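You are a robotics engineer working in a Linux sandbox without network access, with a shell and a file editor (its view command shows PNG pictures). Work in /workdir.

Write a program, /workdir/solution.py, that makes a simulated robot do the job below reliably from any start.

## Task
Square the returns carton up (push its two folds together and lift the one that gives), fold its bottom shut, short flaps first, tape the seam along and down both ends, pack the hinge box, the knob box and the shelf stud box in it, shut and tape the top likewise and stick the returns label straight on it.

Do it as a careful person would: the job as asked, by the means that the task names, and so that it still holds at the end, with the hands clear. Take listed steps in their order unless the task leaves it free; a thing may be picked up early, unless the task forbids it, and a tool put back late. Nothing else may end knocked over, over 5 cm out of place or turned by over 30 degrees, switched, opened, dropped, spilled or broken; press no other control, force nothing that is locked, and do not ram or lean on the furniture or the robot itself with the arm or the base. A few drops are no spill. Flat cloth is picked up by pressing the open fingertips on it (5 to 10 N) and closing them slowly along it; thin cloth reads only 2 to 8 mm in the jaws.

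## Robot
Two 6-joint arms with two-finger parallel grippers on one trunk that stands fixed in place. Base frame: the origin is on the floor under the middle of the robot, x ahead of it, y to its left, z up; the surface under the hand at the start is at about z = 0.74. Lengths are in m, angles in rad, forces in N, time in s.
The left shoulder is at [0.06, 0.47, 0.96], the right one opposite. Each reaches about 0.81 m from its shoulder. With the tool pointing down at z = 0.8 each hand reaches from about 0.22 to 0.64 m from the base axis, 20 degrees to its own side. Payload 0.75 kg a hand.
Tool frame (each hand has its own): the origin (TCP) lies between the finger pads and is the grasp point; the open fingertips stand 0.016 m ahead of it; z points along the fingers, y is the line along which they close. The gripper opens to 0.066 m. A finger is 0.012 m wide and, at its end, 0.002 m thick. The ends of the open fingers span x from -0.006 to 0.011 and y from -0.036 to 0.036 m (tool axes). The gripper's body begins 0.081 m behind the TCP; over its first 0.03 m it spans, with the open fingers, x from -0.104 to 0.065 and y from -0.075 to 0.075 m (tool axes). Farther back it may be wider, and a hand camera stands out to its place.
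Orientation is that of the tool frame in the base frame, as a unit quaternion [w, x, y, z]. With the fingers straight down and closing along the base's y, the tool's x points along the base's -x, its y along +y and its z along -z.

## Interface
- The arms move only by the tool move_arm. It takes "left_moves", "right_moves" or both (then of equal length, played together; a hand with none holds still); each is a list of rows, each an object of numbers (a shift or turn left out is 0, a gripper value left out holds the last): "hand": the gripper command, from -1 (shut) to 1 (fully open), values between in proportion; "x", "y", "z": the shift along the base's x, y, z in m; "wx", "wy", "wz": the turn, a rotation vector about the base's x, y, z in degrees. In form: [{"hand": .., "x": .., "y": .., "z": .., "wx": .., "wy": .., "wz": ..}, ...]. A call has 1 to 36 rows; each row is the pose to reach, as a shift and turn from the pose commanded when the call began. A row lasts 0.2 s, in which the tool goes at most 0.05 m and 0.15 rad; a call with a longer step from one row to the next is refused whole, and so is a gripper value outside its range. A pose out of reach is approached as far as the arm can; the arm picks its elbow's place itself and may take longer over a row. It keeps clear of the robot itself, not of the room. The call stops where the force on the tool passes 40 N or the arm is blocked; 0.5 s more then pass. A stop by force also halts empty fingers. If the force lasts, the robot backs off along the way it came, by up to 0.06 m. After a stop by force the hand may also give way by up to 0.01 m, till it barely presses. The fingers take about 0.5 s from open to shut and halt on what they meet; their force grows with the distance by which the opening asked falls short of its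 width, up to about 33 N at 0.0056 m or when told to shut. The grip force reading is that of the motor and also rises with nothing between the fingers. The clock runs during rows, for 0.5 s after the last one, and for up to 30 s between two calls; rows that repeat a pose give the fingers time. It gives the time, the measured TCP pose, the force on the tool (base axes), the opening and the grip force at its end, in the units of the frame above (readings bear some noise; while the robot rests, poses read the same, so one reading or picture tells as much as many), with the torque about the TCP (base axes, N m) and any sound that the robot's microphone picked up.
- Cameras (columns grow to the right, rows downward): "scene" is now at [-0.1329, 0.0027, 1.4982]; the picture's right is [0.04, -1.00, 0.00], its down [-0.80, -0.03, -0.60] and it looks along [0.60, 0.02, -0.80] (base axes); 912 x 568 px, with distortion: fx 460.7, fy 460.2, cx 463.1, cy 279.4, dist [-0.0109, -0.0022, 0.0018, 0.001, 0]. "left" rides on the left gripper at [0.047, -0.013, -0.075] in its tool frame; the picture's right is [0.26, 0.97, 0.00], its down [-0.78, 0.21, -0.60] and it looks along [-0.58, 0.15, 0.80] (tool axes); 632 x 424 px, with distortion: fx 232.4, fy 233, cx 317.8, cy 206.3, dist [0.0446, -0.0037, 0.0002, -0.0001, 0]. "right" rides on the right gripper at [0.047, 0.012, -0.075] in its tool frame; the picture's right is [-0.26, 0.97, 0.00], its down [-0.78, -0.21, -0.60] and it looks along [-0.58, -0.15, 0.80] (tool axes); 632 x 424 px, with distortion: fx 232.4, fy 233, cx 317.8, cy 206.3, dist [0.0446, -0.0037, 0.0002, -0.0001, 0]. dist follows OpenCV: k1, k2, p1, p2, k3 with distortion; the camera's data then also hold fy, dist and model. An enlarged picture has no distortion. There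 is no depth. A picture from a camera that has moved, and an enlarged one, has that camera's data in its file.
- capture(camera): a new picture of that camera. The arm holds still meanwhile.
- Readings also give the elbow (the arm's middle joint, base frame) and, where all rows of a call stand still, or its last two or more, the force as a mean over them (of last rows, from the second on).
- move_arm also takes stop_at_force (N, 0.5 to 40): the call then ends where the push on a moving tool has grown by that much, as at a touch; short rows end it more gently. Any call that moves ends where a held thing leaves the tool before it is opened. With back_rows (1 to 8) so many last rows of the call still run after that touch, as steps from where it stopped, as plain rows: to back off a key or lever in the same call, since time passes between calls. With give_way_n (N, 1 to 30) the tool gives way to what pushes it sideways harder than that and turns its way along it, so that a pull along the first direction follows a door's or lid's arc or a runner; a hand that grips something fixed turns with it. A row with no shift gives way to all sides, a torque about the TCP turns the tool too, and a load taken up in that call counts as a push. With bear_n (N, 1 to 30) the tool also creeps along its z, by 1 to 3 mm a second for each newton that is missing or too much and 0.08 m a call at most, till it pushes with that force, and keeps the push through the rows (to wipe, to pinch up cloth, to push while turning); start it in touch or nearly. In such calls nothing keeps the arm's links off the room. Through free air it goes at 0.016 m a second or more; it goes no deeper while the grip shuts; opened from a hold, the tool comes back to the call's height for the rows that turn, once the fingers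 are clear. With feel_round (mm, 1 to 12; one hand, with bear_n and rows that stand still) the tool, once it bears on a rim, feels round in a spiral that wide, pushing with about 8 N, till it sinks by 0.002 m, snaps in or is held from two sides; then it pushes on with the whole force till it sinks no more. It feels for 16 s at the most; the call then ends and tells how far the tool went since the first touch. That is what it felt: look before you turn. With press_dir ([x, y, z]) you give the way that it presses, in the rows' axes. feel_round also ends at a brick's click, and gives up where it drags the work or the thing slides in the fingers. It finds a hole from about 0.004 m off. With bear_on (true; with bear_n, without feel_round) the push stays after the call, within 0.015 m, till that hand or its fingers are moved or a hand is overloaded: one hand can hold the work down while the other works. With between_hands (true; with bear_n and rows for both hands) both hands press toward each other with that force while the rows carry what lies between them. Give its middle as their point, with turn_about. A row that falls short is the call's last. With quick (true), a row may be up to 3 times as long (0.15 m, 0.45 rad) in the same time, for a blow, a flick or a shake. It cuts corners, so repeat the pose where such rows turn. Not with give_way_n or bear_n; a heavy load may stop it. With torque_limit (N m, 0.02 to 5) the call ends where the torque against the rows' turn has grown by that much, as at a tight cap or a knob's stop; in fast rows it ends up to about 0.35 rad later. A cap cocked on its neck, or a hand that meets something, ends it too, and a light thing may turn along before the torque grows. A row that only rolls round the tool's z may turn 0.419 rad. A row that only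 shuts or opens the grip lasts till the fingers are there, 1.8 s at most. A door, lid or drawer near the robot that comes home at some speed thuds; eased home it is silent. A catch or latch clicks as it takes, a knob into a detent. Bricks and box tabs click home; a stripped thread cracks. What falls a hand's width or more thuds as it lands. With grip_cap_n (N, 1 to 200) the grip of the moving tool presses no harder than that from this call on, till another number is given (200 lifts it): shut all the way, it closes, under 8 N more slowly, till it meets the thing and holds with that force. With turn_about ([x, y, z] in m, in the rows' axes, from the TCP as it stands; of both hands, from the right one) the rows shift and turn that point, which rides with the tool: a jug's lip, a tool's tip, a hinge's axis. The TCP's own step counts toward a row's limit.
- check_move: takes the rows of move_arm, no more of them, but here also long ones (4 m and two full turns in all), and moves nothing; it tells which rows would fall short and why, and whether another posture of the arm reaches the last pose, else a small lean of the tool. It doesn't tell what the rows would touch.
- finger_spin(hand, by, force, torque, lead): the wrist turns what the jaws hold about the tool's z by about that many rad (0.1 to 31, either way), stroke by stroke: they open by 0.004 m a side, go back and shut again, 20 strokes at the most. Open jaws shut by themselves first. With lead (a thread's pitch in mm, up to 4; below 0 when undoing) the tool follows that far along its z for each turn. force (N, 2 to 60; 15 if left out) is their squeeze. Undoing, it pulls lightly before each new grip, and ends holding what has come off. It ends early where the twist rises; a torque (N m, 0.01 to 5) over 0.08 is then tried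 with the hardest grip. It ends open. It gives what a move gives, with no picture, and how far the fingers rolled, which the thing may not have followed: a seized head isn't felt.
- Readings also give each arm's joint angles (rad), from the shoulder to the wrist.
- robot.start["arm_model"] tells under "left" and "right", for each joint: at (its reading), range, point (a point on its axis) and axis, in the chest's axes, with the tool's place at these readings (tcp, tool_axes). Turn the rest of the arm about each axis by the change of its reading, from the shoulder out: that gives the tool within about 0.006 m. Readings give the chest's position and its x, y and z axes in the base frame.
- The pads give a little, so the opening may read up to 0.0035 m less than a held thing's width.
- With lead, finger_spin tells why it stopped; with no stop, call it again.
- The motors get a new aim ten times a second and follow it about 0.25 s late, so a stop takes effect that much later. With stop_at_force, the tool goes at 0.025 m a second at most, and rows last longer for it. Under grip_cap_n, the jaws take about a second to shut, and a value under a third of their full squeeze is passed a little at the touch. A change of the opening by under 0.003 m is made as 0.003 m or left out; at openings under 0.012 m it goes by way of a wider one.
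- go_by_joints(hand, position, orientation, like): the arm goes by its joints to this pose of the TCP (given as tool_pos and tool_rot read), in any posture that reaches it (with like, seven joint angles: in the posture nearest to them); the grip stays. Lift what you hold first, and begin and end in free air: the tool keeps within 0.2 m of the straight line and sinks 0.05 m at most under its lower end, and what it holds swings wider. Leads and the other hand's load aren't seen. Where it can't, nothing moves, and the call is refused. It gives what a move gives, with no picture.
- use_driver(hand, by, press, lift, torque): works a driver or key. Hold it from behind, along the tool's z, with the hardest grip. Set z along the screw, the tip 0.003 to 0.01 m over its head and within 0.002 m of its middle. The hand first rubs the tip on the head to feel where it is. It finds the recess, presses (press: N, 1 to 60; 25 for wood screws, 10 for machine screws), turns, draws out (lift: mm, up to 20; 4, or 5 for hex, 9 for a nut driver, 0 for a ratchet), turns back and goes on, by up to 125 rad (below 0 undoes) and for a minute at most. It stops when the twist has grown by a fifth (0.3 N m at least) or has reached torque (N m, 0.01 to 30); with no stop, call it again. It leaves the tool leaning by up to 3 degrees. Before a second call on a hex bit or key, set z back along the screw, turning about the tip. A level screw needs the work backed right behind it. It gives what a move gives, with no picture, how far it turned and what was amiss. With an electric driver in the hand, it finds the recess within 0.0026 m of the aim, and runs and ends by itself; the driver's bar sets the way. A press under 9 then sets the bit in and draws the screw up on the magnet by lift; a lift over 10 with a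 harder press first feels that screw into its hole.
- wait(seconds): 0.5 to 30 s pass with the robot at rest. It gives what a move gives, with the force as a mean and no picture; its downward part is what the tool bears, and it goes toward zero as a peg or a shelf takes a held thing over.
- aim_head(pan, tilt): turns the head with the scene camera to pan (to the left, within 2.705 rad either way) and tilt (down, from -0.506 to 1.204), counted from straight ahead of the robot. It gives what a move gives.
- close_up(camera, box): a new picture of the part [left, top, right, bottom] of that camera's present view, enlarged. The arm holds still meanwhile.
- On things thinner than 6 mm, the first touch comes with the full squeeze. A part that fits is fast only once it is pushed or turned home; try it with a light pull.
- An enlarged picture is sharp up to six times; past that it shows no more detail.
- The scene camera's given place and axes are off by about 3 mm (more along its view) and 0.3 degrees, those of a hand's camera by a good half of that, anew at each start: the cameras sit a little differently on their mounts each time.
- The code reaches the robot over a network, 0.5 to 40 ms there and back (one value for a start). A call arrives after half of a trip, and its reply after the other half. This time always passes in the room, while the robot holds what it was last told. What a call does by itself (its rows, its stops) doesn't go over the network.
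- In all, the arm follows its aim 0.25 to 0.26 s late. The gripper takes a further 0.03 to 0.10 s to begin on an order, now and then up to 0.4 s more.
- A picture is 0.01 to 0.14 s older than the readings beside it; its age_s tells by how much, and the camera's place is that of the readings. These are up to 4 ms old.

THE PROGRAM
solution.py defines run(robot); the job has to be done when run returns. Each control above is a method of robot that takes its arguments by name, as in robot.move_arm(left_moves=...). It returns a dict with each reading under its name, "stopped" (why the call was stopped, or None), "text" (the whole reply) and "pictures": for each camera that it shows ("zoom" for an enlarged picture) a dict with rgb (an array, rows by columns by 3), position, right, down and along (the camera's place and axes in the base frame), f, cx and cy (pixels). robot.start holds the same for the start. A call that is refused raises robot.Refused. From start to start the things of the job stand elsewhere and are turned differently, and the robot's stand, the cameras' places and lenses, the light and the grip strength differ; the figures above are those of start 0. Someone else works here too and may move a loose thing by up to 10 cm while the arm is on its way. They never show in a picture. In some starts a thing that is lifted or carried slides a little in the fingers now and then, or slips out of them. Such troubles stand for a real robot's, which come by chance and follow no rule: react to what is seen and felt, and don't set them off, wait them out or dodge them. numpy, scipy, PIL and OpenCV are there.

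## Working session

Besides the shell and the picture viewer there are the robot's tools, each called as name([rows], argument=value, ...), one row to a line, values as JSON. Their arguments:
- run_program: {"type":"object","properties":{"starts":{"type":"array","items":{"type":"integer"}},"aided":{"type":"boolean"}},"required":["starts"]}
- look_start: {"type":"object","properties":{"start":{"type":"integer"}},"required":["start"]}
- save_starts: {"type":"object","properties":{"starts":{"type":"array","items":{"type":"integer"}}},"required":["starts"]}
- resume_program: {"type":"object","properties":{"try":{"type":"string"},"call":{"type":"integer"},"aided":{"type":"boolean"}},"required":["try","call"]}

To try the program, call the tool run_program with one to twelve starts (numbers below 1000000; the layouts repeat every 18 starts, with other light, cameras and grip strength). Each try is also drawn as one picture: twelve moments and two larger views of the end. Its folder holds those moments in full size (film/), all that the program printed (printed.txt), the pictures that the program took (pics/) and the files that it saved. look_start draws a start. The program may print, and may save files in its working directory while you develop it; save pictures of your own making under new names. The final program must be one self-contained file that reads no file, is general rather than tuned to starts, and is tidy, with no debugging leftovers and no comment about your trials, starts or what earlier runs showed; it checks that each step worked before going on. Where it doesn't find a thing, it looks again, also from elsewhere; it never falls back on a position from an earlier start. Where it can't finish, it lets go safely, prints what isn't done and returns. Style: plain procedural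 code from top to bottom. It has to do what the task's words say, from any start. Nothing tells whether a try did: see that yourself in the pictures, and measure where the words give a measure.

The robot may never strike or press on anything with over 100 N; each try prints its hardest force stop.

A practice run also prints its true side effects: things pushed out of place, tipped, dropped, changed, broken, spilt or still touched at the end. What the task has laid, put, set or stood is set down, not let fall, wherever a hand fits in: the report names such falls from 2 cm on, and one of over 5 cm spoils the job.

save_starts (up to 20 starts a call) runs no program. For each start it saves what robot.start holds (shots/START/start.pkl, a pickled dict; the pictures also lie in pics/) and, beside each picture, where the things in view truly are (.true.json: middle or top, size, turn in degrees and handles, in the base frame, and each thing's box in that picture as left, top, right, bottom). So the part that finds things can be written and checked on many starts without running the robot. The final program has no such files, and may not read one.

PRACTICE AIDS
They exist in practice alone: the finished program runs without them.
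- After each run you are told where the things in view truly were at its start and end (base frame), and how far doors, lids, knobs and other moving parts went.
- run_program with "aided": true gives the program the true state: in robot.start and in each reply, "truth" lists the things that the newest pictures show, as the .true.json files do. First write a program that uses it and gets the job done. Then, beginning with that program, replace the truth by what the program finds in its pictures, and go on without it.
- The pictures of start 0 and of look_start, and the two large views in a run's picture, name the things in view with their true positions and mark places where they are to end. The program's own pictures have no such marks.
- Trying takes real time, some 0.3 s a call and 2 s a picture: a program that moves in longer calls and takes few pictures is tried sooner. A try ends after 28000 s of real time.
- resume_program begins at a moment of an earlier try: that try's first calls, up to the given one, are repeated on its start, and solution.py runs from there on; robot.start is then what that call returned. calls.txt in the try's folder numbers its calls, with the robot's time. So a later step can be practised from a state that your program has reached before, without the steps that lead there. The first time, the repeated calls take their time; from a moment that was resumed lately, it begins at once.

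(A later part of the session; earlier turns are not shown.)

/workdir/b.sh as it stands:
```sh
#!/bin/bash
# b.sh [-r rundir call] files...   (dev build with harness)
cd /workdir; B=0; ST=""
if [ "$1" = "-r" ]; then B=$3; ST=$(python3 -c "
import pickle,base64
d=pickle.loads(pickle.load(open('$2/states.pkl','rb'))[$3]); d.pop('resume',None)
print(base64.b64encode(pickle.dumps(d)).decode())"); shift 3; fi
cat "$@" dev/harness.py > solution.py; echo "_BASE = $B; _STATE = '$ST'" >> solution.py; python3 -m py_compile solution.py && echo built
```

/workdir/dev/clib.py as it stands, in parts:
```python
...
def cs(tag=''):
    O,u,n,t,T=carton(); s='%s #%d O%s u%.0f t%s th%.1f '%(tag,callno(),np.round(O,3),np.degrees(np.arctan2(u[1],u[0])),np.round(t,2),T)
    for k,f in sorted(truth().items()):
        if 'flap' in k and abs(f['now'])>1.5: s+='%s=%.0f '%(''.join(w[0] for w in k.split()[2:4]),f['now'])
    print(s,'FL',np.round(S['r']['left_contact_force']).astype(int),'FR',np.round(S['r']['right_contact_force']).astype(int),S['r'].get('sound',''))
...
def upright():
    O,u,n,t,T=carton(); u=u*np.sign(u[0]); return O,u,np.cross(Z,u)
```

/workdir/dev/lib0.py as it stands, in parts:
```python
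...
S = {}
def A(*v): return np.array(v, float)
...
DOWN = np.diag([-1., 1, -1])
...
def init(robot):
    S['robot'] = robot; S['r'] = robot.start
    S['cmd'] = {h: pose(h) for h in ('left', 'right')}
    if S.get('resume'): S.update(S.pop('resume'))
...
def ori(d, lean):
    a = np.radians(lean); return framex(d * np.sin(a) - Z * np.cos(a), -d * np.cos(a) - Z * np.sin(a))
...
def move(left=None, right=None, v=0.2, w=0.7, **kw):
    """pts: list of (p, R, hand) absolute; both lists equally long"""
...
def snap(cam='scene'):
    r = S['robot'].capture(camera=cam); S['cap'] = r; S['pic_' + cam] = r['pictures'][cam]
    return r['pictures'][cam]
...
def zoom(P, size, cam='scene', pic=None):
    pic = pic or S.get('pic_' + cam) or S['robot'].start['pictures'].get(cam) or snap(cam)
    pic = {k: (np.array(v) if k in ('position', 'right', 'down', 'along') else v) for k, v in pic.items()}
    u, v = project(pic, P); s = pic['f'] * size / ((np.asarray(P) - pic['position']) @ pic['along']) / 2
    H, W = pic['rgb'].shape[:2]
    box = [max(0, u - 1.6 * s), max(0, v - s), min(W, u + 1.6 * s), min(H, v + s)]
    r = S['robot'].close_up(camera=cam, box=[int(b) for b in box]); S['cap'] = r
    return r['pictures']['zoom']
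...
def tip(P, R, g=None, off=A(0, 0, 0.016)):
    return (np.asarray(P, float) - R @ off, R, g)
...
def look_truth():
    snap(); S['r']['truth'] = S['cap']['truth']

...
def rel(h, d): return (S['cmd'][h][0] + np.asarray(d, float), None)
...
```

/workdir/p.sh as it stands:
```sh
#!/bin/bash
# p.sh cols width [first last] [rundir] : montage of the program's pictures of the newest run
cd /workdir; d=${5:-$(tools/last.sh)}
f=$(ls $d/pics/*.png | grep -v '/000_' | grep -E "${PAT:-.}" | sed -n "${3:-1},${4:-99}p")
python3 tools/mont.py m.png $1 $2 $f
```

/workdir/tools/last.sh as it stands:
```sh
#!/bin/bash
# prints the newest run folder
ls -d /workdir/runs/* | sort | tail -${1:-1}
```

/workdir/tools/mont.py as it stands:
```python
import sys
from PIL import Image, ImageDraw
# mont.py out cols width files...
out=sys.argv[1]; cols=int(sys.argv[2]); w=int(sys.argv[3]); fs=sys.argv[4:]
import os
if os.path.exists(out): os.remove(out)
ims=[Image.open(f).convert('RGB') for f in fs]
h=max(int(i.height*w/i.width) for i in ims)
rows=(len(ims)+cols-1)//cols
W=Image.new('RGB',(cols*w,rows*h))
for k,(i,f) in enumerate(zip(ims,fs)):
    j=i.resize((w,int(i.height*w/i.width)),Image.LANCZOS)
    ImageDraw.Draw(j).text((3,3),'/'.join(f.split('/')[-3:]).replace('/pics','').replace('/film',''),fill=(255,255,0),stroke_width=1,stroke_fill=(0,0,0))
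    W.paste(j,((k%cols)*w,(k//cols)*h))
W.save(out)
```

```bash
cd /workdir && cat dev/clib.py dev/glib.py
```

```text
def carton():
    """centre, u (left to right), n (front to back), t (to top), theta"""
    d=truth(); c=d['returns carton']; a=np.radians(c['yaw']); u=A(np.cos(a),np.sin(a),0)
    w=[d[k] for k in ('returns carton left wall','returns carton back wall','returns carton right wall') if k in d]
    t=unit(-np.array(w[0]['axis'])); u=unit(u-t*(u@t)); n=np.cross(u,t); T=np.radians(th())
    O=np.array(c['centre'])+0.00175*n+0.075*(np.cos(T)*u+np.sin(T)*n)
    return O,u,n,t,th()
def cs(tag=''):
    O,u,n,t,T=carton(); s='%s #%d O%s u%.0f t%s th%.1f '%(tag,callno(),np.round(O,3),np.degrees(np.arctan2(u[1],u[0])),np.round(t,2),T)
    for k,f in sorted(truth().items()):
        if 'flap' in k and abs(f['now'])>1.5: s+='%s=%.0f '%(''.join(w[0] for w in k.split()[2:4]),f['now'])
    print(s,'FL',np.round(S['r']['left_contact_force']).astype(int),'FR',np.round(S['r']['right_contact_force']).astype(int),S['r'].get('sound',''))
def side_hand(d,m,beta):
    b=np.radians(beta); return framex(d*np.cos(b)-m*np.sin(b),-(m*np.cos(b)+d*np.sin(b)))
CORNER=A(-0.004,0,0.016)
def pair(C,u,rho,beta,gap,g=None):
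    f=np.cross(Z,u); m=Z*np.cos(np.radians(rho))+f*np.sin(np.radians(rho))
    return tip(C-u*(0.1135+gap),side_hand(u,m,beta),g,CORNER),tip(C+u*(0.1135+gap),side_hand(-u,m,beta),g,CORNER)
def both(pts,**kw): return move(left=[p[0] for p in pts],right=[p[1] for p in pts],**kw)
def hd(deg): return A(np.cos(np.radians(deg)),np.sin(np.radians(deg)),0)
def pinch_pair(O,u,T,lean,g=None,up=0.0,sgn=1):
    """standing carton; T = wall angle; sgn=+1 bottom up"""
    n=np.cross(Z,u)*sgn; e=np.cos(np.radians(T))*u+np.sin(np.radians(T))*n; k=np.cross(e,Z)*sgn; out=[]
    for s in (-1,1):
        l=np.radians(lean); f=Z*np.cos(l)+k*s*np.sin(l)
        out.append((O+u*s*0.1115+Z*(0.048+up)+f*0.057,framex(-f,-e*sgn),g))
    return out
def short_pair(O,u,ang,r,beta=52):
    a=np.radians(ang); out=[]
    for s in (-1,1):
        H=O+Z*0.048+u*s*0.11; d=-u*s
        P=H+r*(d*np.sin(a)+Z*np.cos(a))+0.0035*(-d*np.cos(a)+Z*np.sin(a))
        k=np.clip((ang-30)/50,0,1)
        out.append(tip(P,side_hand(d,Z,beta),-1,A(-0.006+0.017*k,0,0.016)))
    return out
def flap_pair(O,d,half,ang,r,lean=38,g=1,top=0.048):
    """d: direction from the left flap to the right flap"""
    a=np.radians(ang); out=[]
    for s in (-1,1):
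        H=O+Z*top+d*s*half; e=-d*s
        P=H+r*(e*np.sin(a)+Z*np.cos(a))+0.0035*(-e*np.cos(a)+Z*np.sin(a))
        k=np.clip((ang-30)/50,0,1)
        out.append(tip(P,ori(e,lean),g,A(-0.006+0.017*k,0,0.016)))
    return out
def spin_pair(O,az,gap,z,k,lean=50):
    u=hd(az); n=np.cross(Z,u); c=A(O[0],O[1],z); w=0.0785+gap
    return tip(c-u*0.085+n*w,ori(hd(-108+18*k),lean),-1),tip(c+u*0.085-n*w,ori(hd(65+25*k),lean),-1)
def spread_pair(O,n,off,z,lean):
    return tip(A(O[0],O[1],z)+n*off,ori(-n,lean),1),tip(A(O[0],O[1],z)-n*off,ori(n,lean),1)
def upright():
    O,u,n,t,T=carton(); u=u*np.sign(u[0]); return O,u,np.cross(Z,u)
from scipy.optimize import least_squares
GA=-0.046
ROLLER=A(0.1415,-0.0505,0)
def gun_true():
    g=truth('blue tape gun'); c=np.array(g['centre']); d=c-np.array(g['handles'][0]); p,Rt=pose('right')
    R0=Rt@S.get('G0',DOWN)
    def f(v):
        R=Rot.from_rotvec(v).as_matrix()@R0
        return np.r_[(R@A(0.093,0.0175,0)-d)/0.0007,(np.degrees(np.arccos(R[2,2]))-g['tilt'])/0.4,((np.degrees(np.arctan2(R[1,0],R[0,0]))-g['yaw']+180)%360-180)/0.4*np.hypot(R[0,0],R[1,0]),v*2]
    R=Rot.from_rotvec(least_squares(f,A(.01,.01,.01)).x).as_matrix()@R0
    return c+R@ROLLER,R
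def learn_grip():
    P,R=gun_true(); p,Rt=pose('right'); S['grip']=(Rt.T@(P-p),Rt.T@R)
def gun_rot(tilt,h=X):
    t=np.radians(tilt); a=h*np.cos(t)-Z*np.sin(t); b=h*np.sin(t)+Z*np.cos(t)
    return np.column_stack([a,b,np.cross(a,b)])
def gun_at(P,R,g=None):
    o,Rg=S['grip']; Rt=R@Rg.T
    return (np.asarray(P,float)-Rt@o,Rt,g)
def gun(P,tilt,h=X,g=None): return gun_at(P,gun_rot(tilt,h),g)
def gt(tag=''):
    if truth('blue tape gun'):
        p,Rt=pose('right'); P,R=gun_true()
        print(tag,'#%d'%callno(),'roller',np.round(P,3),'tilt %.0f side %.0f head %.0f'%(np.degrees(np.arctan2(-R[2,0],R[2,1])),np.degrees(np.arcsin(R[2,2])),np.degrees(np.arctan2(R[0,2],-R[1,2]))),'slip',np.round(np.degrees(Rot.from_matrix(Rt.T@R@S.get('G0',DOWN).T).as_rotvec())), 'F',S['r']['right_contact_force'],S['r']['right_opening'],S['r'].get('sound',''))
    for n,t in truth().items():
        if 'tape' in n and 'gun' not in n: print(t)
def pick_gun(lean=30,ga=-0.036,z=0.746):
    g=truth('blue tape gun'); c=np.array(g['centre']); Rg=rot(Z,g['yaw']); P=c+Rg@A(ga,-0.0175,0); P[2]=z; R=Rg@ori(X,lean); S['G0']=R.T@Rg
    reach(right=tip(P+Z*0.06,R,0.4,A(0.002,0,0.016))); move(right=rel('right',-Z*0.06),v=0.06); brief('at')
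    move(right=[(None,None,-1)]*4,grip_cap_n=200); gt('grip'); learn_grip(); print(S['r']['right_grip_force'])
    Q=A(0,-0.010,-0.029); Q0=c+Rg@(ROLLER+Q); R1=gun_rot(40,rot(Z,-30)@X); rv=Rot.from_matrix(R1@Rg.T).as_rotvec(); pts=[]
    for s in np.linspace(0.1,0.7,7):
        R=Rot.from_rotvec(rv*s).as_matrix()@Rg; pts.append(gun_at(Q0-R@Q+Z*0.004,R))
    move(right=pts,w=0.4); gt('rolled')
    move(right=gun_at(Q0+A(-0.05,0.03,0.1),R1),w=0.4); gt('up')
def rp(tag=''):
    P,R=gun_true(); O,u,n,t,T=carton(); p,Rt=pose('right')
    print(tag,'u %.3f n %.3f z %.3f tilt %.0f'%((P-O)@u,(P-O)@n,P[2],np.degrees(np.arctan2(-R[2,0],R[2,1]))),S['r']['right_contact_force'],np.round((p-S['cmd']['right'][0])*1000),'slip',np.round(np.degrees(Rot.from_matrix(Rt.T@R@S.get('G0',DOWN).T).as_rotvec())),S['r']['right_opening'],np.round(O[:2],3),S['r'].get('sound',''))
def put_gun(c,yaw):
    Rg=rot(Z,yaw); Q=A(0,-0.010,-0.029); Q0=c+Rg@(ROLLER+Q); R1=gun_rot(40,rot(Z,-30)@X); rv=Rot.from_matrix(R1@Rg.T).as_rotvec(); pts=[]
    move(right=gun_at(Q0+A(-0.05,0.03,0.1),R1),w=0.5); look_truth(); learn_grip(); gt('over')
    for s in np.linspace(0.7,0.0,8):
        R=Rot.from_rotvec(rv*s).as_matrix()@Rg; pts.append(gun_at(Q0-R@Q+Z*0.006,R))
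    move(right=pts[:1],v=0.08,w=0.4); gt('nose'); move(right=pts[1:],w=0.4); gt('down')
    move(right=[(None,None,0.3)]*3); gt('open'); move(right=rel('right',Z*0.1)); print(truth('blue tape gun'),S['r'].get('sound'))
```

```bash
cd /workdir && for f in e7 e8 e9 e11 e12 e14 e15 e16; do echo "### $f"; cat dev/$f.py; done
```

```text
### e7
def grasp_rot(yaw, want):
    a=(yaw-want+90)%180-90+want
    return rot(Z,a)@DOWN
def park(name, to):
    b=truth(name); c=np.array(b['centre']); R=grasp_rot(b['yaw'],-40)
    reach(left=(c+Z*0.075,R,1))
    move(left=rel('left',-Z*0.07),v=0.08); brief('down')
    move(left=[(None,None,-1)]*3,grip_cap_n=15); brief('grip')
    move(left=rel('left',Z*0.1)); print(truth(name)['centre'],truth(name)['yaw'],truth(name)['tilt']); brief('up')
    Rp=rot(Z,0)@DOWN
    move(left=[(A(*to,0.87),Rp)]); reach(left=(A(*to,c[2]+0.02),Rp)); move(left=rel('left',-Z*0.02),v=0.05)
    move(left=[(None,None,1)]*3); move(left=rel('left',Z*0.1)); print(truth(name)['centre'],truth(name)['yaw'])
def run(robot):
    init(robot)
    move(left=(A(0.3,0.3,0.95),DOWN),right=(A(0.35,-0.45,0.95),DOWN))
    look_truth()
    park('hinge box',(0.3,0.42)); park('knob box',(0.3,0.33))
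    x=0.375
    def ori(d,lean):
        a=np.radians(lean); return framex(d*np.sin(a)-Z*np.cos(a),-d)
    RL=ori(-Y,45); RR=ori(Y,30)
    move(left=tip(A(x,-0.005,0.85),RL,1),right=tip(A(x,-0.41,0.85),RR,1))
    reach(left=tip(A(x,-0.005,0.76),RL,1),right=tip(A(x,-0.41,0.76),RR,1)); brief()
    touch(['left','right'],lag=0.003); brief('touch')
    move(left=rel('left',Z*0.004),right=rel('right',Z*0.004)); brief()
    move(left=rel('left',-Y*0.02),right=rel('right',Y*0.03),v=0.05); brief(); ct()
    move(right=rel('right',A(0,0.012,0.05)),v=0.05); brief(); ct()
    for i in range(12):
        move(left=rel('left',-Y*0.003),right=rel('right',A(0,0.005,0.003)),v=0.05); brief(); ct()
        if th()>8 or S['r']['stopped']: break
    zoom(A(x,-0.15,0.78),0.35)
### e8
def run(robot):
    init(robot)
    RL=ori(-Y,45); RR=ori(Y,30)
    S['cmd']={'left':(pose('left')[0]-A(.020,.027,.001),RL),'right':(pose('right')[0]-A(.006,-.039,.001),RR)}
    look_truth()
    move(left=rel('left',A(0.01,0.018,0)),right=rel('right',A(0,-0.028,0)),v=0.05); brief(); ct()
    x=0.388
    PL=S['cmd']['left'][0]+RL@A(0,0,0.016); PR=S['cmd']['right'][0]+RR@A(0,0,0.016)
    t0=np.radians(24.6); B=PR-0.15*A(0,-np.cos(t0),np.sin(t0))
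    for t_ in (40,55,70,80,90):
        t=np.radians(t_); k=(t_-25)/65
        move(left=tip(PL,ori(-Y,45+5*k)),right=tip(B+0.15*A(0,-np.cos(t),np.sin(t)),ori(Y,30+25*k)),v=0.05); brief(str(t_)); ct()
    zoom(A(x,-0.15,0.8),0.35)
    for t_,g in ((97,30),(105,22),(115,15),(125,10),(130,8)):
        t=np.radians(t_); d=np.sqrt(.22**2+.15**2+2*.22*.15*np.cos(t)); al=np.arctan2(.15*np.sin(t),.22+.15*np.cos(t)); phi=al-np.radians(g)
        L=B+0.22*A(0,np.cos(phi),np.sin(phi)); L+=PL-(B+0.22*Y)
        R=B+0.15*A(0,-np.cos(t-phi),np.sin(t-phi))
        move(left=tip(L,ori(-Y,50+np.degrees(phi)*0.5)),right=tip(R,ori(Y,60)),v=0.04); brief(str(t_)); ct()
        if t_ in (115,130): zoom(A(x,-0.15,0.8),0.35)
    for t_,g in ((115,15),(105,22),(97,36),(90,34),(80,32),(70,28),(60,24)):
        t=np.radians(t_); d=np.sqrt(.22**2+.15**2+2*.22*.15*np.cos(t)); al=np.arctan2(.15*np.sin(t),.22+.15*np.cos(t)); phi=max(0,al-np.radians(g))
        L=B+0.22*A(0,np.cos(phi),np.sin(phi)); L+=PL-(B+0.22*Y)
        R=B+0.15*A(0,-np.cos(t-phi),np.sin(t-phi))
        move(left=tip(L,ori(-Y,50+np.degrees(phi)*0.5)),right=tip(R,ori(Y,60)),v=0.04); ct(str(t_))
    move(right=rel('right',A(0,-0.06,0))); ct()
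    wait(3); ct()
    zoom(A(x,-0.15,0.8),0.35)
### e9
def flap_hand(H,f,u,g=None,out=0.055):
    return (H+f*out,framex(-f,u),g)
def run(robot):
    init(robot); look_truth()
    O,u,n,t,T=carton(); e=np.cos(np.radians(T))*u+np.sin(np.radians(T))*n
    H=O+0.076*e-0.05*t; h=H[2]-0.74; F=lambda a,t: -t*np.cos(np.radians(a))+Z*np.sin(np.radians(a))
    move(left=(A(0.3,0.2,1.0),DOWN),right=(A(0.3,-0.4,1.0),DOWN,1))
    p,R,_=flap_hand(H,F(25,t),u); p=H-t*0.055+Z*0.008
    move(right=(p-t*0.06+Z*0.1,R)); reach(right=(p-R[:,2]*0.05,R)); move(right=rel('right',R[:,2]*0.05),v=0.08); cs('in'); show()
    move(right=[flap_hand(H,F(25,t),u,-1)]*4,grip_cap_n=20); cs('pinch'); zoom(O,0.35)
    D=np.hypot(0.175,h); W=A(0.39,-0.14,0.74); u1=hd(-90); t1=np.cross(Z,u1)
    P=W-t1*h/2
    a0=np.radians(75); a1=np.arctan2(0.175,-h)
    H1=P-t1*D*np.cos(a0)+Z*D*np.sin(a0)
    for k in (0.5,1):
        move(right=flap_hand(H+(H1-H)*k,F(25+55*k,t1),u1),v=0.08); cs('lift')
    zoom(W+Z*0.1,0.4)
    for k in (0.25,0.5,0.75,1):
        a=a0+(a1-a0)*k
        move(right=flap_hand(P-t1*D*np.cos(a)+Z*D*np.sin(a),F(80+10*k,t1),u1),v=0.08); cs('arc'); brief()
    move(right=[(None,None,0.3)]*3); cs('open'); zoom(W+Z*0.1,0.4)
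    move(right=rel('right',Z*0.06)); cs()
### e11
def run(robot):
    init(robot); look_truth()
    O,u,n,t,T=carton()
    L,R=pinch_pair(O,u,T,15,0.6)
    move(left=(L[0]+A(-0.02,0.06,0.05),L[1],0.6),right=rel('right',A(-0.05,-0.03,0.01)))
    reach(left=(L[0]+Z*0.04,L[1]),right=(R[0]+Z*0.04,R[1],0.6)); move(left=rel('left',-Z*0.04),right=rel('right',-Z*0.04),v=0.08); cs('pre'); look_truth()
    both([pinch_pair(O,u,T,15,-1)]*4,grip_cap_n=20); cs('pinch')
    O=A(0.37,-0.05,0.866); u=hd(-90)
    both([pinch_pair(O,u,90,5,-1,0.005)],v=0.08); cs('moved')
    for T in (120,143,90):
        both([pinch_pair(O,u,T,5,-1,0.005)]); cs(str(T))
        if T>140: zoom(O+Z*0.05,0.4)
    both([pinch_pair(O,u,90,0,-1,-0.002)]);both([pinch_pair(O,u,90,0,0.3,-0.002)]*3); cs('open')
    move(left=rel('left',Z*0.04),right=rel('right',Z*0.04)); cs('up')
    O,u,n,t,T=carton()
    L,R=short_pair(O,u,-25,0.06)
    move(left=(L[0]+Z*0.07,L[1],-1),right=(R[0]+Z*0.07,R[1],-1))
    reach(left=L,right=R); cs('pre')
    for ang,r in ((20,0.05),(55,0.045),(90,0.04),(115,0.038),(135,0.038)):
        both([short_pair(O,u,ang,r)],v=0.06); cs(str(ang))
    brief(); zoom(O+Z*0.05,0.3)
    move(left=rel('left',Z*0.08-u*0.04),right=rel('right',Z*0.08+u*0.04),v=0.08); cs('up'); zoom(O+Z*0.05,0.3)
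### e12
def short_open(O,u,ang,r,lean=38,g=1):
    a=np.radians(ang); out=[]
    for s in (-1,1):
        H=O+Z*0.048+u*s*0.11; d=-u*s
        P=H+r*(d*np.sin(a)+Z*np.cos(a))+0.0035*(-d*np.cos(a)+Z*np.sin(a))
        k=np.clip((ang-30)/50,0,1)
        out.append(tip(P,ori(d,lean),g,A(-0.006+0.017*k,0,0.016)))
    return out
def run(robot):
    init(robot); look_truth()
    O,u,n,t,T=carton()
    L,R=short_open(O,u,-20,0.062)
    move(left=(L[0]+Z*0.06,L[1],1),right=(R[0]+Z*0.06,R[1],1))
    reach(left=L,right=R); cs('pre'); brief()
    for ang,r in ((15,0.062),(35,0.06),(55,0.055),(75,0.05),(95,0.045),(115,0.043),(130,0.043),(140,0.045)):
        both([short_open(O,u,ang,r)],v=0.06); cs(str(ang))
        if ang==55: zoom(O+Z*0.05,0.3)
    brief(); zoom(O+Z*0.05,0.3)
    move(left=rel('left',Z*0.08-u*0.055),right=rel('right',Z*0.08+u*0.055),v=0.08); cs('up'); zoom(O+Z*0.05,0.3)
### e14
def short_open(O,u,ang,r,lean=38,g=1):
    a=np.radians(ang); out=[]
    for s in (-1,1):
        H=O+Z*0.048+u*s*0.11; d=-u*s
        P=H+r*(d*np.sin(a)+Z*np.cos(a))+0.0035*(-d*np.cos(a)+Z*np.sin(a))
        k=np.clip((ang-30)/50,0,1)
        out.append(tip(P,ori(d,lean),g,A(-0.006+0.017*k,0,0.016)))
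    return out
def run(robot):
    init(robot); look_truth()
    O,u,n,t,T=carton()
    up=lambda: (both([short_open(O,u,100,0.04),short_open(O,u,70,0.045),short_open(O,u,35,0.06)],v=0.1), cs('  released'))
    both([short_open(O,u,45,0.06)]); 
    both([short_open(O,u,75,0.05),short_open(O,u,110,0.045),short_open(O,u,135,0.045)],v=0.08); cs('hold'); wait(20); cs('held'); up()
    wait(10); cs('waited')
    for k in range(2):
        both([short_open(O,u,75,0.05),short_open(O,u,110,0.045),short_open(O,u,135,0.045)],v=0.08); cs('again'); up()
    for ang,lean in ((150,32),(165,26),(180,22)):
        both([short_open(O,u,75,0.05),short_open(O,u,110,0.042),short_open(O,u,135,0.04,34),short_open(O,u,ang,0.042,lean)],v=0.08); cs('deep')
        if ang==165: zoom(O+Z*0.05,0.25)
        up()
### e15
def run(robot):
    init(robot); look_truth()
    O,u,n,t,T=carton(); F=lambda *a: flap_pair(O,u,0.11,*a)
    for hold in (30,30):
        both([F(75,0.05),F(110,0.042),F(135,0.04,34),F(178,0.042,22)],v=0.08); cs('deep'); t0=time.time(); wait(hold); print('real',time.time()-t0)
        both([F(100,0.04),F(70,0.045),F(35,0.06)],v=0.1); cs('  released')
    move(left=rel('left',A(0,0.08,0.03)),right=rel('right',A(0,-0.08,0.03)))
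    O,u,n,t,T=carton()
    L,R=spin_pair(O,-90,0.025,0.85,0)
    move(left=[(L[0]+A(0,0.08,0.1),L[1],-1),(L[0]+A(0,0.06,0.0),L[1])],right=[(R[0]+A(0,-0.08,0.1),R[1],-1),(R[0]+A(0,-0.06,0.0),R[1])]); reach(left=L,right=R); cs('pre')
    for az in (-90,-60,-30,0):
        both([spin_pair(O,a,0,0.85,(a+90)/90) for a in ([az] if az==-90 else [az-15,az])],v=0.08); cs(str(az))
    both([spin_pair(O,0,0.04,0.85,1)]); cs('off'); zoom(O+Z*0.05,0.3)
    move(left=rel('left',Z*0.12),right=rel('right',Z*0.12))
    O,u,n,t,T=carton(); d=-n; G=lambda *a: flap_pair(O,d,0.075,*a,top=0.05)
    L,R=G(-35,0.064,45); reach(left=L,right=R); cs('pre')
    for ang,r in ((0,0.064),(20,0.062),(35,0.06),(50,0.056),(65,0.052),(80,0.048),(95,0.045),(105,0.045)):
        r=both([G(ang,r,45+ang/10)],v=0.06); cs(str(ang))
        if r['stopped']: break
    zoom(O+Z*0.05,0.3)
### e16
def run(robot):
    init(robot); look_truth()
    O,u,n,t,T=carton(); d=-n; top=O[2]+0.054
    C=A(O[0],O[1],top); E=A(0.011,0,0.016)
    move(right=tip(C+d*0.03-Z*0.012,ori(-d,55),1,E),left=tip(C-d*0.03-Z*0.012,ori(d,55),1,E),v=0.05); cs('shut')
    move(right=tip(C+d*0.04-Z*0.012,ori(-d,55),1,E),left=tip(C-d*0.03-Z*0.008,ori(d,66),1,E),v=0.05); cs('shut')
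    move(left=tip(C+d*0.014-u*0.045-Z*0.004,ori(d,66),0,E),v=0.05); cs('slide')
    move(left=tip(C+d*0.014-u*0.045-Z*0.016,ori(d,66),0,E),v=0.05); cs('press'); brief()
    move(right=rel('right',A(0,-0.05,0.06))); cs('alone'); zoom(C,0.25)
    move(right=(A(0.3,-0.35,1.05),DOWN,1)); look_truth()
    pick_gun(); cs()
```

```bash
cd /workdir && for f in e29 e30 e31 e32 e33 e34 e35 e36 harness; do echo "### $f"; cat dev/$f.py; done
```

```text
### e29
def centre(P,tilt,u,n=2):
    for i in range(n):
        look_truth(); learn_grip(); move(right=gun(P,tilt,u)); Q,R=gun_true()
        if np.linalg.norm(Q-P)<0.003: break
        c,Rc=S['cmd']['right']; move(right=(c+P-Q,None))
def run(robot):
    init(robot); S['r']=robot.aim_head(pan=-0.4,tilt=0.9)
    move(right=(A(0.33,-0.3,1.0),DOWN)); look_truth()
    pick_gun(0,-0.046)
    S['r']=robot.aim_head(pan=-0.1,tilt=0.9); look_truth()
    O,u,n,t,T=carton(); top=O[2]+0.054; C=A(O[0],O[1],top)
    move(right=[gun(A(0.5,-0.25,1.0),55,hd(-15)),gun(C+u*0.09+Z*0.05,58,u)]); centre(C+u*0.09+Z*0.03,58,u); rp('pre')
    move(right=rel('right',-Z*0.04),v=0.04); rp('press')
    move(right=rel('right',-u*0.06),v=0.04); rp('pull')
    move(left=rel('left',Z*0.025)); move(left=rel('left',n*0.062)); move(left=rel('left',-Z*0.04),v=0.05); cs()
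    zoom(C,0.3,pic=snap())
### e30
def run(robot):
    init(robot); look_truth()
    move(left=rel('left',-Z*0.008+X*0.003),v=0.05); cs()
    O,u,n,t,T=carton(); top=O[2]+0.054; C=A(O[0],O[1],top); near=C-u*0.1135; h=rot(Z,4)@u
    P,R=gun_true(); off=-n*0.003
    for s,tl in ((0.0,50),(-0.06,45),(-0.11,42),(-0.122,42)):
        move(right=gun(C+u*s+Z*0.003+off,tl,h),v=0.05); rp('top')
    for a,b,tl in ((0.016,0.0,40),(0.016,0.008,38),(0.004,0.012,36),(-0.008,0.016,34),(-0.014,0.03,33),(-0.014,0.045,33),(-0.014,0.06,33)):
        move(right=gun(near-u*a-Z*b+off,tl,h),v=0.04); rp('down')
    move(right=[rel('right',-u*0.04),rel('right',-u*0.04+Z*0.1),gun(A(0.45,-0.3,0.95),50,u)])
    zoom(near-Z*0.02,0.16,pic=snap())
### e31
def run(robot):
    init(robot); look_truth(); learn_grip()
    O,u,n,t,T=carton(); top=O[2]+0.054; C=A(O[0],O[1],top); far=C+u*0.1135; h=u
    move(right=[gun(far+A(0.04,-0.15,0.06),80,h),gun(far+u*0.04+Z*0.02,86,h),gun(far+u*0.035-Z*0.04,86,h)]); look_truth(); learn_grip(); rp('pre')
    for a,b in ((0.012,0.04),(0.0,0.04),(-0.010,0.04),(-0.018,0.04),(-0.018,0.02),(-0.018,0.005),(-0.018,-0.005)):
        move(right=gun(far+u*a-Z*b,86-a*150,h),v=0.03); rp('far')
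    move(right=[gun(far+u*0.03,88,h),gun(far+u*0.08+A(0,-0.08,-0.06),90,h)]); snap('right')
### e32
def run(robot):
    init(robot); S['r']=robot.aim_head(pan=-0.4,tilt=0.9)
    move(right=gun(A(0.55,-0.25,0.92),70,hd(-10)))
    put_gun(A(0.502,-0.543,0.769),10)
    R=ori(hd(105),25)
    move(right=[(A(0.45,-0.3,0.98),ori(hd(50),20)),(A(0.55,-0.14,0.9),R,1)]); snap('right')
### e33
def flip_pair(Cg,u,rho,gap,beta):
    n=np.cross(Z,u); m=Z*np.cos(np.radians(rho))+u*np.sin(np.radians(rho))
    return tip(Cg+n*(0.0785+gap),ori(rot(Z,10)@-n,62),-1),tip(Cg-n*(0.0785+gap),side_hand(n,m,beta),1,A(0.002,0,0.016))
def run(robot):
    init(robot); S['r']=robot.aim_head(pan=-0.05,tilt=0.9); look_truth()
    O,u,n,t,T=carton(); Cg=A(O[0],O[1],0.866)
    L,R=flip_pair(Cg,u,180,0.03,-15)
    move(left=rel('left',Z*0.05),right=[(A(0.5,-0.24,0.98),ori(Y,45))])
    move(left=[(L[0]+Z*0.08,L[1],-1)],right=[flip_pair(Cg+Z*0.06,u,r,0.08,b)[1] for r,b in ((0,30),(60,10),(120,0),(180,-15))],w=0.74)
    reach(left=L,right=R); brief('beside')
    both([flip_pair(Cg,u,180,-0.014,-15)],v=0.04); brief('squeeze'); cs()
    both([flip_pair(Cg+Z*0.065,u,180,-0.014,0)],v=0.08); brief('lift'); cs()
    for r0 in (180,120,60):
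        both([flip_pair(Cg+Z*0.07,u,r,-0.014,0) for r in np.linspace(r0-10,r0-60,6)],w=0.5); brief('roll'); cs()
    both([flip_pair(A(O[0],O[1],0.81),u,0,-0.014,25)],v=0.08); cs()
    both([flip_pair(A(O[0],O[1],0.79),u,0,-0.014,27)],v=0.04); brief('down'); cs()
    both([flip_pair(A(O[0],O[1],0.80),u,0,0.03,27)],v=0.06); cs()
    both([flip_pair(A(O[0],O[1],0.96),u,0,0.05,40)]); cs(); zoom(O,0.3,pic=snap())
### e34
def pack(name,lean,off,uc,floor,slide=0):
    look_truth(); b=truth(name); c=A(*b['centre']); d=hd(b['yaw']); top=c[2]+b['size'][2]/2
    if d@unit(c-shoulder('left'))<0: d=-d
    P=A(c[0],c[1],top-0.02)+d*off; R=ori(d,lean)
    move(left=(pose('left')[0]*A(1,1,0)+Z*0.97,None)); move(left=tip(P*A(1,1,0)+Z*0.95,R,1)); reach(left=tip(P+Z*0.04,R,1)); move(left=rel('left',-Z*0.04),v=0.06)
    move(left=[(None,None,-1)]*6,grip_cap_n=15); brief('grip'); z0=pose('left')[0][2]
    move(left=rel('left',Z*0.19)); brief('up'); look_truth(); print(truth(name))
    O,u,n=upright(); R=ori(u,lean); Q=A(O[0],O[1],top-0.02+floor)+u*(uc+off)
    reach(left=[tip(Q-u*slide+n*0.1+Z*0.17,R),tip(Q-u*slide+Z*0.15,R)]); b=truth(name); print('over',b and A(*b['centre'])-O)
    move(left=rel('left',-Z*0.135),v=0.1); cs('low')
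    if slide: move(left=rel('left',u*slide),v=0.05)
    move(left=rel('left',-Z*0.015),v=0.03); brief('set'); cs(); w=S['r']['left_opening']
    move(left=[(None,None,(w+0.01)/0.033-1)]*3); move(left=rel('left',Z*0.16),v=0.1); look_truth(); print(name,truth(name) and (A(*truth(name)['centre'])-O,truth(name)['tilt'])); cs()
def repark(name,Q,yaw):
    look_truth(); b=truth(name); c=A(*b['centre']); R=ori(hd(b['yaw']),0); P=A(c[0],c[1],0.758)
    move(left=tip(P+Z*0.17,R,1)); reach(left=tip(P+Z*0.04,R,1)); move(left=rel('left',-Z*0.04),v=0.06)
    move(left=[(None,None,-1)]*6,grip_cap_n=15); R=ori(hd(yaw),0); Q=A(Q[0],Q[1],0.76)
    move(left=[rel('left',Z*0.07),tip(Q+Z*0.07,R),tip(Q,R)],v=0.15); move(left=[(None,None,1)]*3); move(left=rel('left',Z*0.12))
def run(robot):
    init(robot)
    repark('knob box',(0.36,0.27),-70)
    pack('knob box',30,-0.024,0.064,0.007,0.03)
    pack('hinge box',20,0.03,-0.04,0.007)
    move(left=(A(0.35,0.25,1.0),None)); zoom(carton()[0],0.3,pic=snap())
### e35
def short_top(O,u,ang,r,lean):
    a=np.radians(ang); n=np.cross(Z,u); out=[]
    for s,d in ((-1,rot(Z,25)@-n),(1,rot(Z,-8)@n)):
        H=O+Z*0.0475+u*s*0.11; e=-u*s
        P=H+r*(e*np.sin(a)+Z*np.cos(a))+0.006*(-e*np.cos(a)+Z*np.sin(a))
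        out.append(tip(P,ori(d,lean),-1))
    return out
def long_pair(O,n,off,z,lean):
    return tip(A(O[0],O[1],z)+n*off,ori(-n,lean),1),tip(A(O[0],O[1],z)-n*off,ori(n,lean),1)
def run(robot):
    init(robot); look_truth(); O,u,n=upright()
    L,R=short_top(O,u,-22,0.06,45)
    reach((L[0]+Z*0.045,)+L[1:],(R[0]+Z*0.045,)+R[1:]); both([short_top(O,u,-22,0.06,45)],v=0.1); cs()
    both([short_top(O,u,a,0.06,45-a/6) for a in (0,20,40,60)],v=0.08); cs()
    both([short_top(O,u,a,r,l) for a,r,l in ((80,0.055,32),(100,0.05,28),(120,0.047,24),(140,0.045,20),(160,0.045,20))],v=0.06); cs(); wait(20); cs()
    both([short_top(O,u,a,r,l) for a,r,l in ((120,0.047,24),(80,0.055,32),(20,0.12,35))]); cs('free'); O,u,n=upright()
    both([long_pair(O,n,0.17,0.97,55)]); reach(*long_pair(O,n,0.17,0.855,55)); cs()
    both([long_pair(O,n,*a) for a in ((0.135,0.86,55),(0.11,0.89,55))],v=0.08); cs()
    both([flap_pair(O,-n,0.075,a,0.06,55,top=0.0515) for a in (0,20,40,60)],v=0.08); cs()
    both([flap_pair(O,-n,0.075,a,0.058,55,top=0.0515) for a in (80,95)],v=0.05); cs(); zoom(O,0.3,pic=snap())
### e36
def short_top(O,u,ang,r,lean):
    a=np.radians(ang); n=np.cross(Z,u); out=[]
    for s,d in ((-1,rot(Z,25)@-n),(1,rot(Z,-8)@n)):
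        H=O+Z*0.0475+u*s*0.11; e=-u*s
        P=H+r*(e*np.sin(a)+Z*np.cos(a))+0.006*(-e*np.cos(a)+Z*np.sin(a))
        out.append(tip(P,ori(d,lean),-1))
    return out
def long_pair(O,n,off,z,lean):
    return tip(A(O[0],O[1],z)+n*off,ori(-n,lean),1),tip(A(O[0],O[1],z)-n*off,ori(n,lean),1)
def run(robot):
    init(robot); look_truth(); O,u,n=upright(); C=A(O[0],O[1],0); E=A(0.002,0,0.016)
    move(left=long_pair(O,n,0.17,0.97,55)[0],right=tip(C-n*0.04+Z*0.92,ori(n,35),1,E))
    reach(left=long_pair(O,n,0.17,0.855,55)[0],right=tip(C-n*0.04+Z*0.88,ori(n,35),1,E)); cs()
    move(right=rel('right',-Z*0.058),v=0.06); cs('wedge')
    move(left=[long_pair(O,n,*a)[0] for a in ((0.135,0.86,55),(0.11,0.89,55))],v=0.08); cs()
    F=lambda a,r=0.06: flap_pair(O,-n,0.075,a,r,55,top=0.0515)
    move(left=[F(a)[0] for a in (0,20,40,60)],v=0.06); cs()
    move(left=[F(a,0.05)[0] for a in (80,95,105)],v=0.05); cs('left down')
    move(right=[rel('right',Z*0.09-n*0.01),long_pair(O,n,0.17,0.93,55)[1],long_pair(O,n,0.17,0.855,55)[1]]); cs()
    move(right=[long_pair(O,n,*a)[1] for a in ((0.135,0.86,55),(0.11,0.89,55))]+[F(a)[1] for a in (0,20,40,60)]+[F(a,0.05)[1] for a in (80,95,105)],v=0.07); cs('right down')
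    top=O[2]+0.055; C=A(O[0],O[1],top); E=A(0.011,0,0.016); d=-n
    move(left=[tip(C-d*0.03+Z*0.004,ori(d,60),1,E),tip(C+d*0.014-u*0.045+Z*0.004,ori(d,66),0,E),tip(C+d*0.014-u*0.045-Z*0.016,ori(d,66),0,E)],v=0.05); cs('press')
    move(right=rel('right',A(0,-0.05,0.06))); cs('alone'); zoom(C,0.25,pic=snap())
### harness

# ---- development harness ----
import pickle as _pk, base64 as _b64
_run = run
class _Spy:
    def __init__(s, robot, n):
        s._r = robot; s._n = n; s.start = robot.start; s.Refused = robot.Refused; s._log = {}
    def _keep(s):
        s._log[s._n] = _pk.dumps({k: v for k, v in S.items() if k not in ('robot', 'r', 'cap', 'reading') and not k.startswith('pic')})
    def __getattr__(s, name):
        f = getattr(s._r, name)
        def g(**kw):
            s._keep(); r = f(**kw); s._n += 1; s.last = r
            return r
        return g
def run(robot):
    spy = _Spy(robot, _BASE)
    S['resume'] = _pk.loads(_b64.b64decode(_STATE)) if _STATE else None
    try: _run(spy)
    finally:
        spy._keep(); _pk.dump(spy._log, open('states.pkl', 'wb'))
```

View /workdir/start0/pics/000_scene.png

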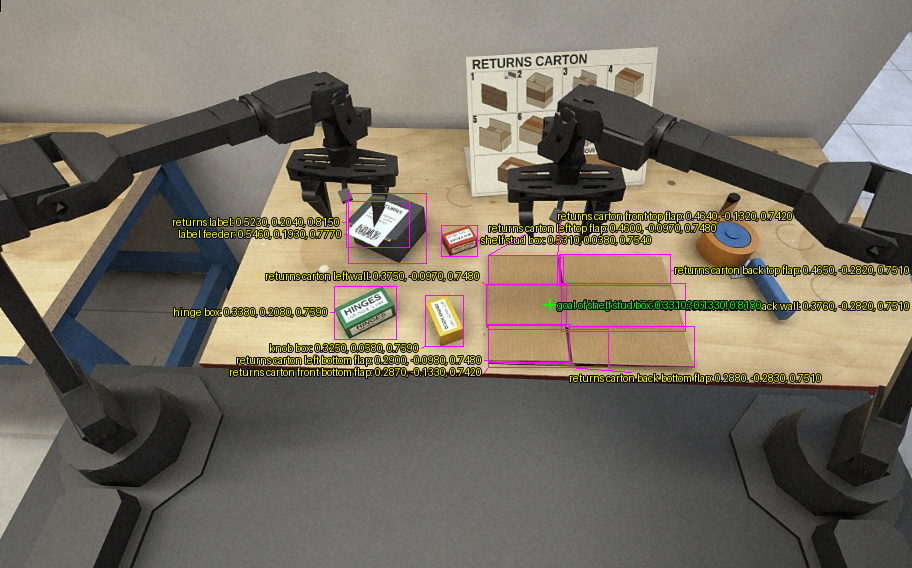

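```bash
cd /workdir
python3 - <<'E'
import json,glob
f=glob.glob('shots/0/pics/*scene*.true.json')+glob.glob('shots/0/*scene*.true.json')
d=json.load(open(f[0]))
for t in (d if isinstance(d,list) else d.get('things',d)):
    if 'flap' not in t['name']: print(t)
E
tail -12 runs/056_start0/printed.txt; ls runs | tail -3; ls runs/056_start0 runs/056_start0/pics
```

```text
{'name': 'returns carton', 'centre': [0.375, -0.132, 0.742], 'size': [0.22, 0.101, 0.004], 'yaw': -90.0, 'tilt': 0, 'foot_top_z': [0.74, 0.743]}
{'name': 'hinge box', 'centre': [0.338, 0.208, 0.759], 'size': [0.1, 0.052, 0.038], 'yaw': -56.0, 'tilt': 0, 'foot_top_z': [0.74, 0.778], 'box': [334, 286, 396, 339]}
{'name': 'returns carton inside', 'top': [0.331, -0.133, 0.818], 'size': [0.208, 0.138], 'yaw': -90.0}
{'name': 'knob box', 'centre': [0.325, 0.058, 0.759], 'size': [0.08, 0.045, 0.038], 'yaw': 24.0, 'tilt': 0, 'foot_top_z': [0.74, 0.778], 'box': [425, 295, 463, 346]}
{'name': 'shelf stud box', 'centre': [0.531, 0.038, 0.754], 'size': [0.065, 0.042, 0.028], 'yaw': 117.0, 'tilt': 0, 'foot_top_z': [0.74, 0.768], 'box': [441, 225, 477, 256]}
{'name': 'returns label', 'centre': [0.523, 0.204, 0.815], 'size': [0.076, 0.114, 0.0], 'yaw': -117.0, 'tilt': 0, 'foot_top_z': [0.814, 0.816], 'box': [346, 201, 409, 247]}
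{'name': 'returns carton left wall', 'centre': [0.375, -0.097, 0.748], 'moves': 'turns', 'axis': [-1.0, -0.01, 0.0], 'pivot': [0.376, -0.172, 0.749], 'now': 2.0, 'shut_open': [90.0, 0.0], 'box': [486, 284, 566, 325]}
{'name': 'label feeder', 'centre': [0.546, 0.193, 0.777], 'size': [0.12, 0.118, 0.075], 'yaw': -117.0, 'tilt': 0, 'foot_top_z': [0.74, 0.815], 'box': [348, 193, 426, 263]}
{'name': 'returns carton back wall', 'centre': [0.376, -0.282, 0.751], 'moves': 'turns', 'axis': [-1.0, -0.01, 0.0], 'pivot': [0.377, -0.392, 0.749], 'now': 178.0, 'shut_open': [90.0, 0.0], 'box': [561, 283, 685, 331]}
 #352 O[ 0.379 -0.022  0.792] u-178 t[-0. -0.  1.] th87.5 bb=90 bt=-65 fb=90 ft=-63 lb=90 lt=81 rt=81  FL [0 0 1] FR [1 0 1] 
wedge #353 O[ 0.379 -0.021  0.792] u-178 t[-0. -0.  1.] th87.5 bb=90 bt=-65 fb=90 ft=-70 lb=90 lt=95 rt=107  FL [1 1 0] FR [-1 -1  5] 
 #354 O[ 0.382 -0.032  0.792] u-178 t[-0. -0.  1.] th87.5 bb=90 bt=-45 fb=90 ft=-68 lb=90 lt=94 rt=108  FL [-1  4  0] FR [ 1 -1  3] 
 #355 O[ 0.384 -0.036  0.792] u-179 t[-0. -0.  1.] th87.5 bb=90 bt=43 fb=90 ft=-67 lb=90 lt=93 rt=108  FL [-2  7  4] FR [ 0 -1  3] 
left down #356 O[ 0.384 -0.036  0.792] u-179 t[-0. -0.  1.] th87.5 bb=90 bt=84 fb=90 ft=-67 lb=90 lt=93 rt=108  FL [-1  2  7] FR [0 0 2] 
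 #357 O[ 0.384 -0.036  0.792] u-179 t[-0. -0.  1.] th87.5 bb=90 bt=85 fb=90 ft=-63 lb=90 lt=89 rt=90  FL [1 2 6] FR [1 2 1] 
right down #358 O[ 0.388 -0.01   0.792] u-176 t[-0. -0.  1.] th87.5 bb=90 bt=89 fb=90 ft=85 lb=90 lt=90 rt=90  FL [-1  1  4] FR [-1 -1  7] 
press #359 O[ 0.388 -0.011  0.792] u-176 t[-0. -0.  1.] th87.5 bb=90 bt=76 fb=90 ft=86 lb=90 lt=90 rt=89  FL [-5 12 21] FR [ 0 -2  6] 
alone #360 O[ 0.388 -0.011  0.792] u-176 t[-0. -0.  1.] th87.5 bb=90 bt=76 fb=90 ft=77 lb=90 lt=89 rt=89  FL [-4 10 21] FR [ 3  2 -1] 
054_start0
055_start0
056_start0
runs/056_start0:
calls.txt
film
film.png
pics
printed.txt
solution.py
states.pkl

runs/056_start0/pics:
415_scene.json
415_scene.png
427_scene.json
427_scene.png
428_zoom.json
428_zoom.png
```

```bash
cd /workdir && cat > dev/e37.py <<'E'
def run(robot):
    init(robot); look_truth(); O,u,n=upright(); top=O[2]+0.055; C=A(O[0],O[1],top); E=A(0.011,0,0.016); d=-n
    move(left=[tip(C-d*0.025+Z*0.002,ori(d,58),1,E),tip(C+d*0.014-u*0.045+Z*0.006,ori(d,58),0,E),tip(C+d*0.014-u*0.045-Z*0.014,ori(d,58),0,E)],v=0.05); cs('press')
    move(right=rel('right',A(0,-0.05,0.06))); cs('alone'); zoom(C,0.25,pic=snap())
    move(right=(A(0.3,-0.35,1.05),DOWN,1)); zoom(A(0.53,0.2,0.81),0.2,pic=snap())
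    for t in S['cap'].get('truth',[]):
        if 'label' in t['name']: print(t)
E
./b.sh -r runs/056_start0 358 dev/lib0.py dev/clib.py dev/glib.py dev/e37.py
```

```text
built
```

resume_program(try="runs/056_start0", call=358, aided=true)

```text
start 0: the program ran to its end; ended at 566 s after 8 calls; force stops 0; side effects: rt carton front top is still touched; rt carton back top is still touched; picture: runs/057_start0/film.png
truly, at the start (base frame, m): returns carton middle [0.375, -0.132, 0.742], turned -90.0 degrees; hinge box middle [0.338, 0.208, 0.759], turned -56.0 degrees; returns carton inside top [0.331, -0.133, 0.818], turned -90.0 degrees; knob box middle [0.325, 0.058, 0.759], turned 24.0 degrees; shelf stud box middle [0.531, 0.038, 0.754], turned 117.0 degrees; returns label middle [0.523, 0.204, 0.815], turned -117.0 degrees; returns carton left wall middle [0.375, -0.097, 0.748], turned to 2.0 degrees (shut 90.0, open 0.0); returns carton left bottom flap middle [0.29, -0.098, 0.748], turned to 0.0 degrees (shut 90.0, open 0.0); returns carton front bottom flap middle [0.287, -0.133, 0.742], turned to 0.0 degrees (shut 90.0, open 0.0); label feeder middle [0.546, 0.193, 0.777], turned -117.0 degrees; returns carton left top flap middle [0.46, -0.097, 0.748], turned to 0.0 degrees (shut 90.0, open 0.0); returns carton front top flap middle [0.464, -0.132, 0.742], turned to 0.0 degrees (shut 90.0, open 0.0); returns carton back wall middle [0.376, -0.282, 0.751], turned to 178.0 degrees (shut 90.0, open 0.0); returns carton back bottom flap middle [0.288, -0.283, 0.751], turned to 0.0 degrees (shut 90.0, open 0.0); returns carton back top flap middle [0.465, -0.282, 0.751], turned to 0.0 degrees (shut 90.0, open 0.0)
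truly, at the end (base frame, m): returns carton middle [0.397, -0.086, 0.792], turned -176.0 degrees; hinge box middle [0.354, 0.0, 0.766], turned 7.0 degrees; knob box middle [0.452, 0.012, 0.766], turned 5.0 degrees; returns label middle [0.523, 0.204, 0.815], turned -117.0 degrees; returns carton right top flap middle [0.314, -0.013, 0.839], turned to 89.7 degrees (shut 90.0, open 0.0); returns carton front top flap middle [0.394, -0.048, 0.843], turned to 89.7 degrees (shut 90.0, open 0.0); returns carton back top flap middle [0.382, 0.029, 0.847], turned to 84.5 degrees (shut 90.0, open 0.0); returns carton right wall middle [0.276, -0.017, 0.792], turned to 87.5 degrees (shut 90.0, open 0.0); returns carton left top flap middle [0.462, -0.006, 0.839], turned to 89.7 degrees (shut 90.0, open 0.0); returns carton back wall middle [0.379, 0.067, 0.792], turned to 92.5 degrees (shut 90.0, open 0.0); returns carton right bottom flap middle [0.314, -0.013, 0.745], turned to 89.7 degrees (shut 90.0, open 0.0); returns carton back bottom flap middle [0.382, 0.029, 0.742], turned to 90.0 degrees (shut 90.0, open 0.0); returns carton left bottom flap middle [0.462, -0.006, 0.745], turned to 89.7 degrees (shut 90.0, open 0.0); returns carton left wall middle [0.499, -0.001, 0.792], turned to 87.5 degrees (shut 90.0, open 0.0); label feeder middle [0.546, 0.193, 0.777], turned -117.0 degrees; blue tape gun middle [0.498, -0.538, 0.769], turned 13.0 degrees
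truly, parts that move: returns carton left wall turns from 90 (shut) to 0 (open) degrees: 2 at the start, 2 to 87.5 on the way, 87.5 at the end; returns carton left bottom flap turns from 90 (shut) to 0 (open) degrees: 0 at the start, 0 to 89.7 on the way, 89.7 at the end; returns carton front bottom flap turns from 90 (shut) to 0 (open) degrees: 0 at the start, 0 to 90 on the way, 90 at the end; returns carton left top flap turns from 90 (shut) to 0 (open) degrees: 0 at the start, 0 to 94.9 on the way, 89.7 at the end; returns carton front top flap turns from 90 (shut) to 0 (open) degrees: 0 at the start, -70.3 to 89.8 on the way, 89.7 at the end; returns carton back wall turns from 90 (shut) to 0 (open) degrees: 178 at the start, 92.5 to 178 on the way, 92.5 at the end; returns carton back bottom flap turns from 90 (shut) to 0 (open) degrees: 0 at the start, 0 to 90 on the way, 90 at the end; returns carton back top flap turns from 90 (shut) to 0 (open) degrees: 0 at the start, -64.9 to 89.4 on the way, 84.5 at the end
press #360 O[ 0.388 -0.01   0.792] u-176 t[-0. -0.  1.] th87.5 bb=90 bt=84 fb=90 ft=90 lb=90 lt=90 rb=90 rt=90  FL [-1  2  6] FR [-1 -1  5] 
alone #361 O[ 0.388 -0.01   0.792] u-176 t[-0. -0.  1.] th87.5 bb=90 bt=84 fb=90 ft=90 lb=90 lt=90 rb=90 rt=90  FL [-1  0  6] FR [ 3  2 -2] 
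{'name': 'returns label', 'centre': [0.523, 0.204, 0.815], 'size': [0.076, 0.114, 0.0], 'yaw': -117.0, 'tilt': 0, 'foot_top_z': [0.814, 0.816]}
```

```bash
cd /workdir && rm -f m.png && ./p.sh 2 800; ls runs/057_start0/pics
```

```text
427_scene.json
427_scene.png
430_scene.json
430_scene.png
431_zoom.json
431_zoom.png
433_scene.json
433_scene.png
434_zoom.json
434_zoom.png
```

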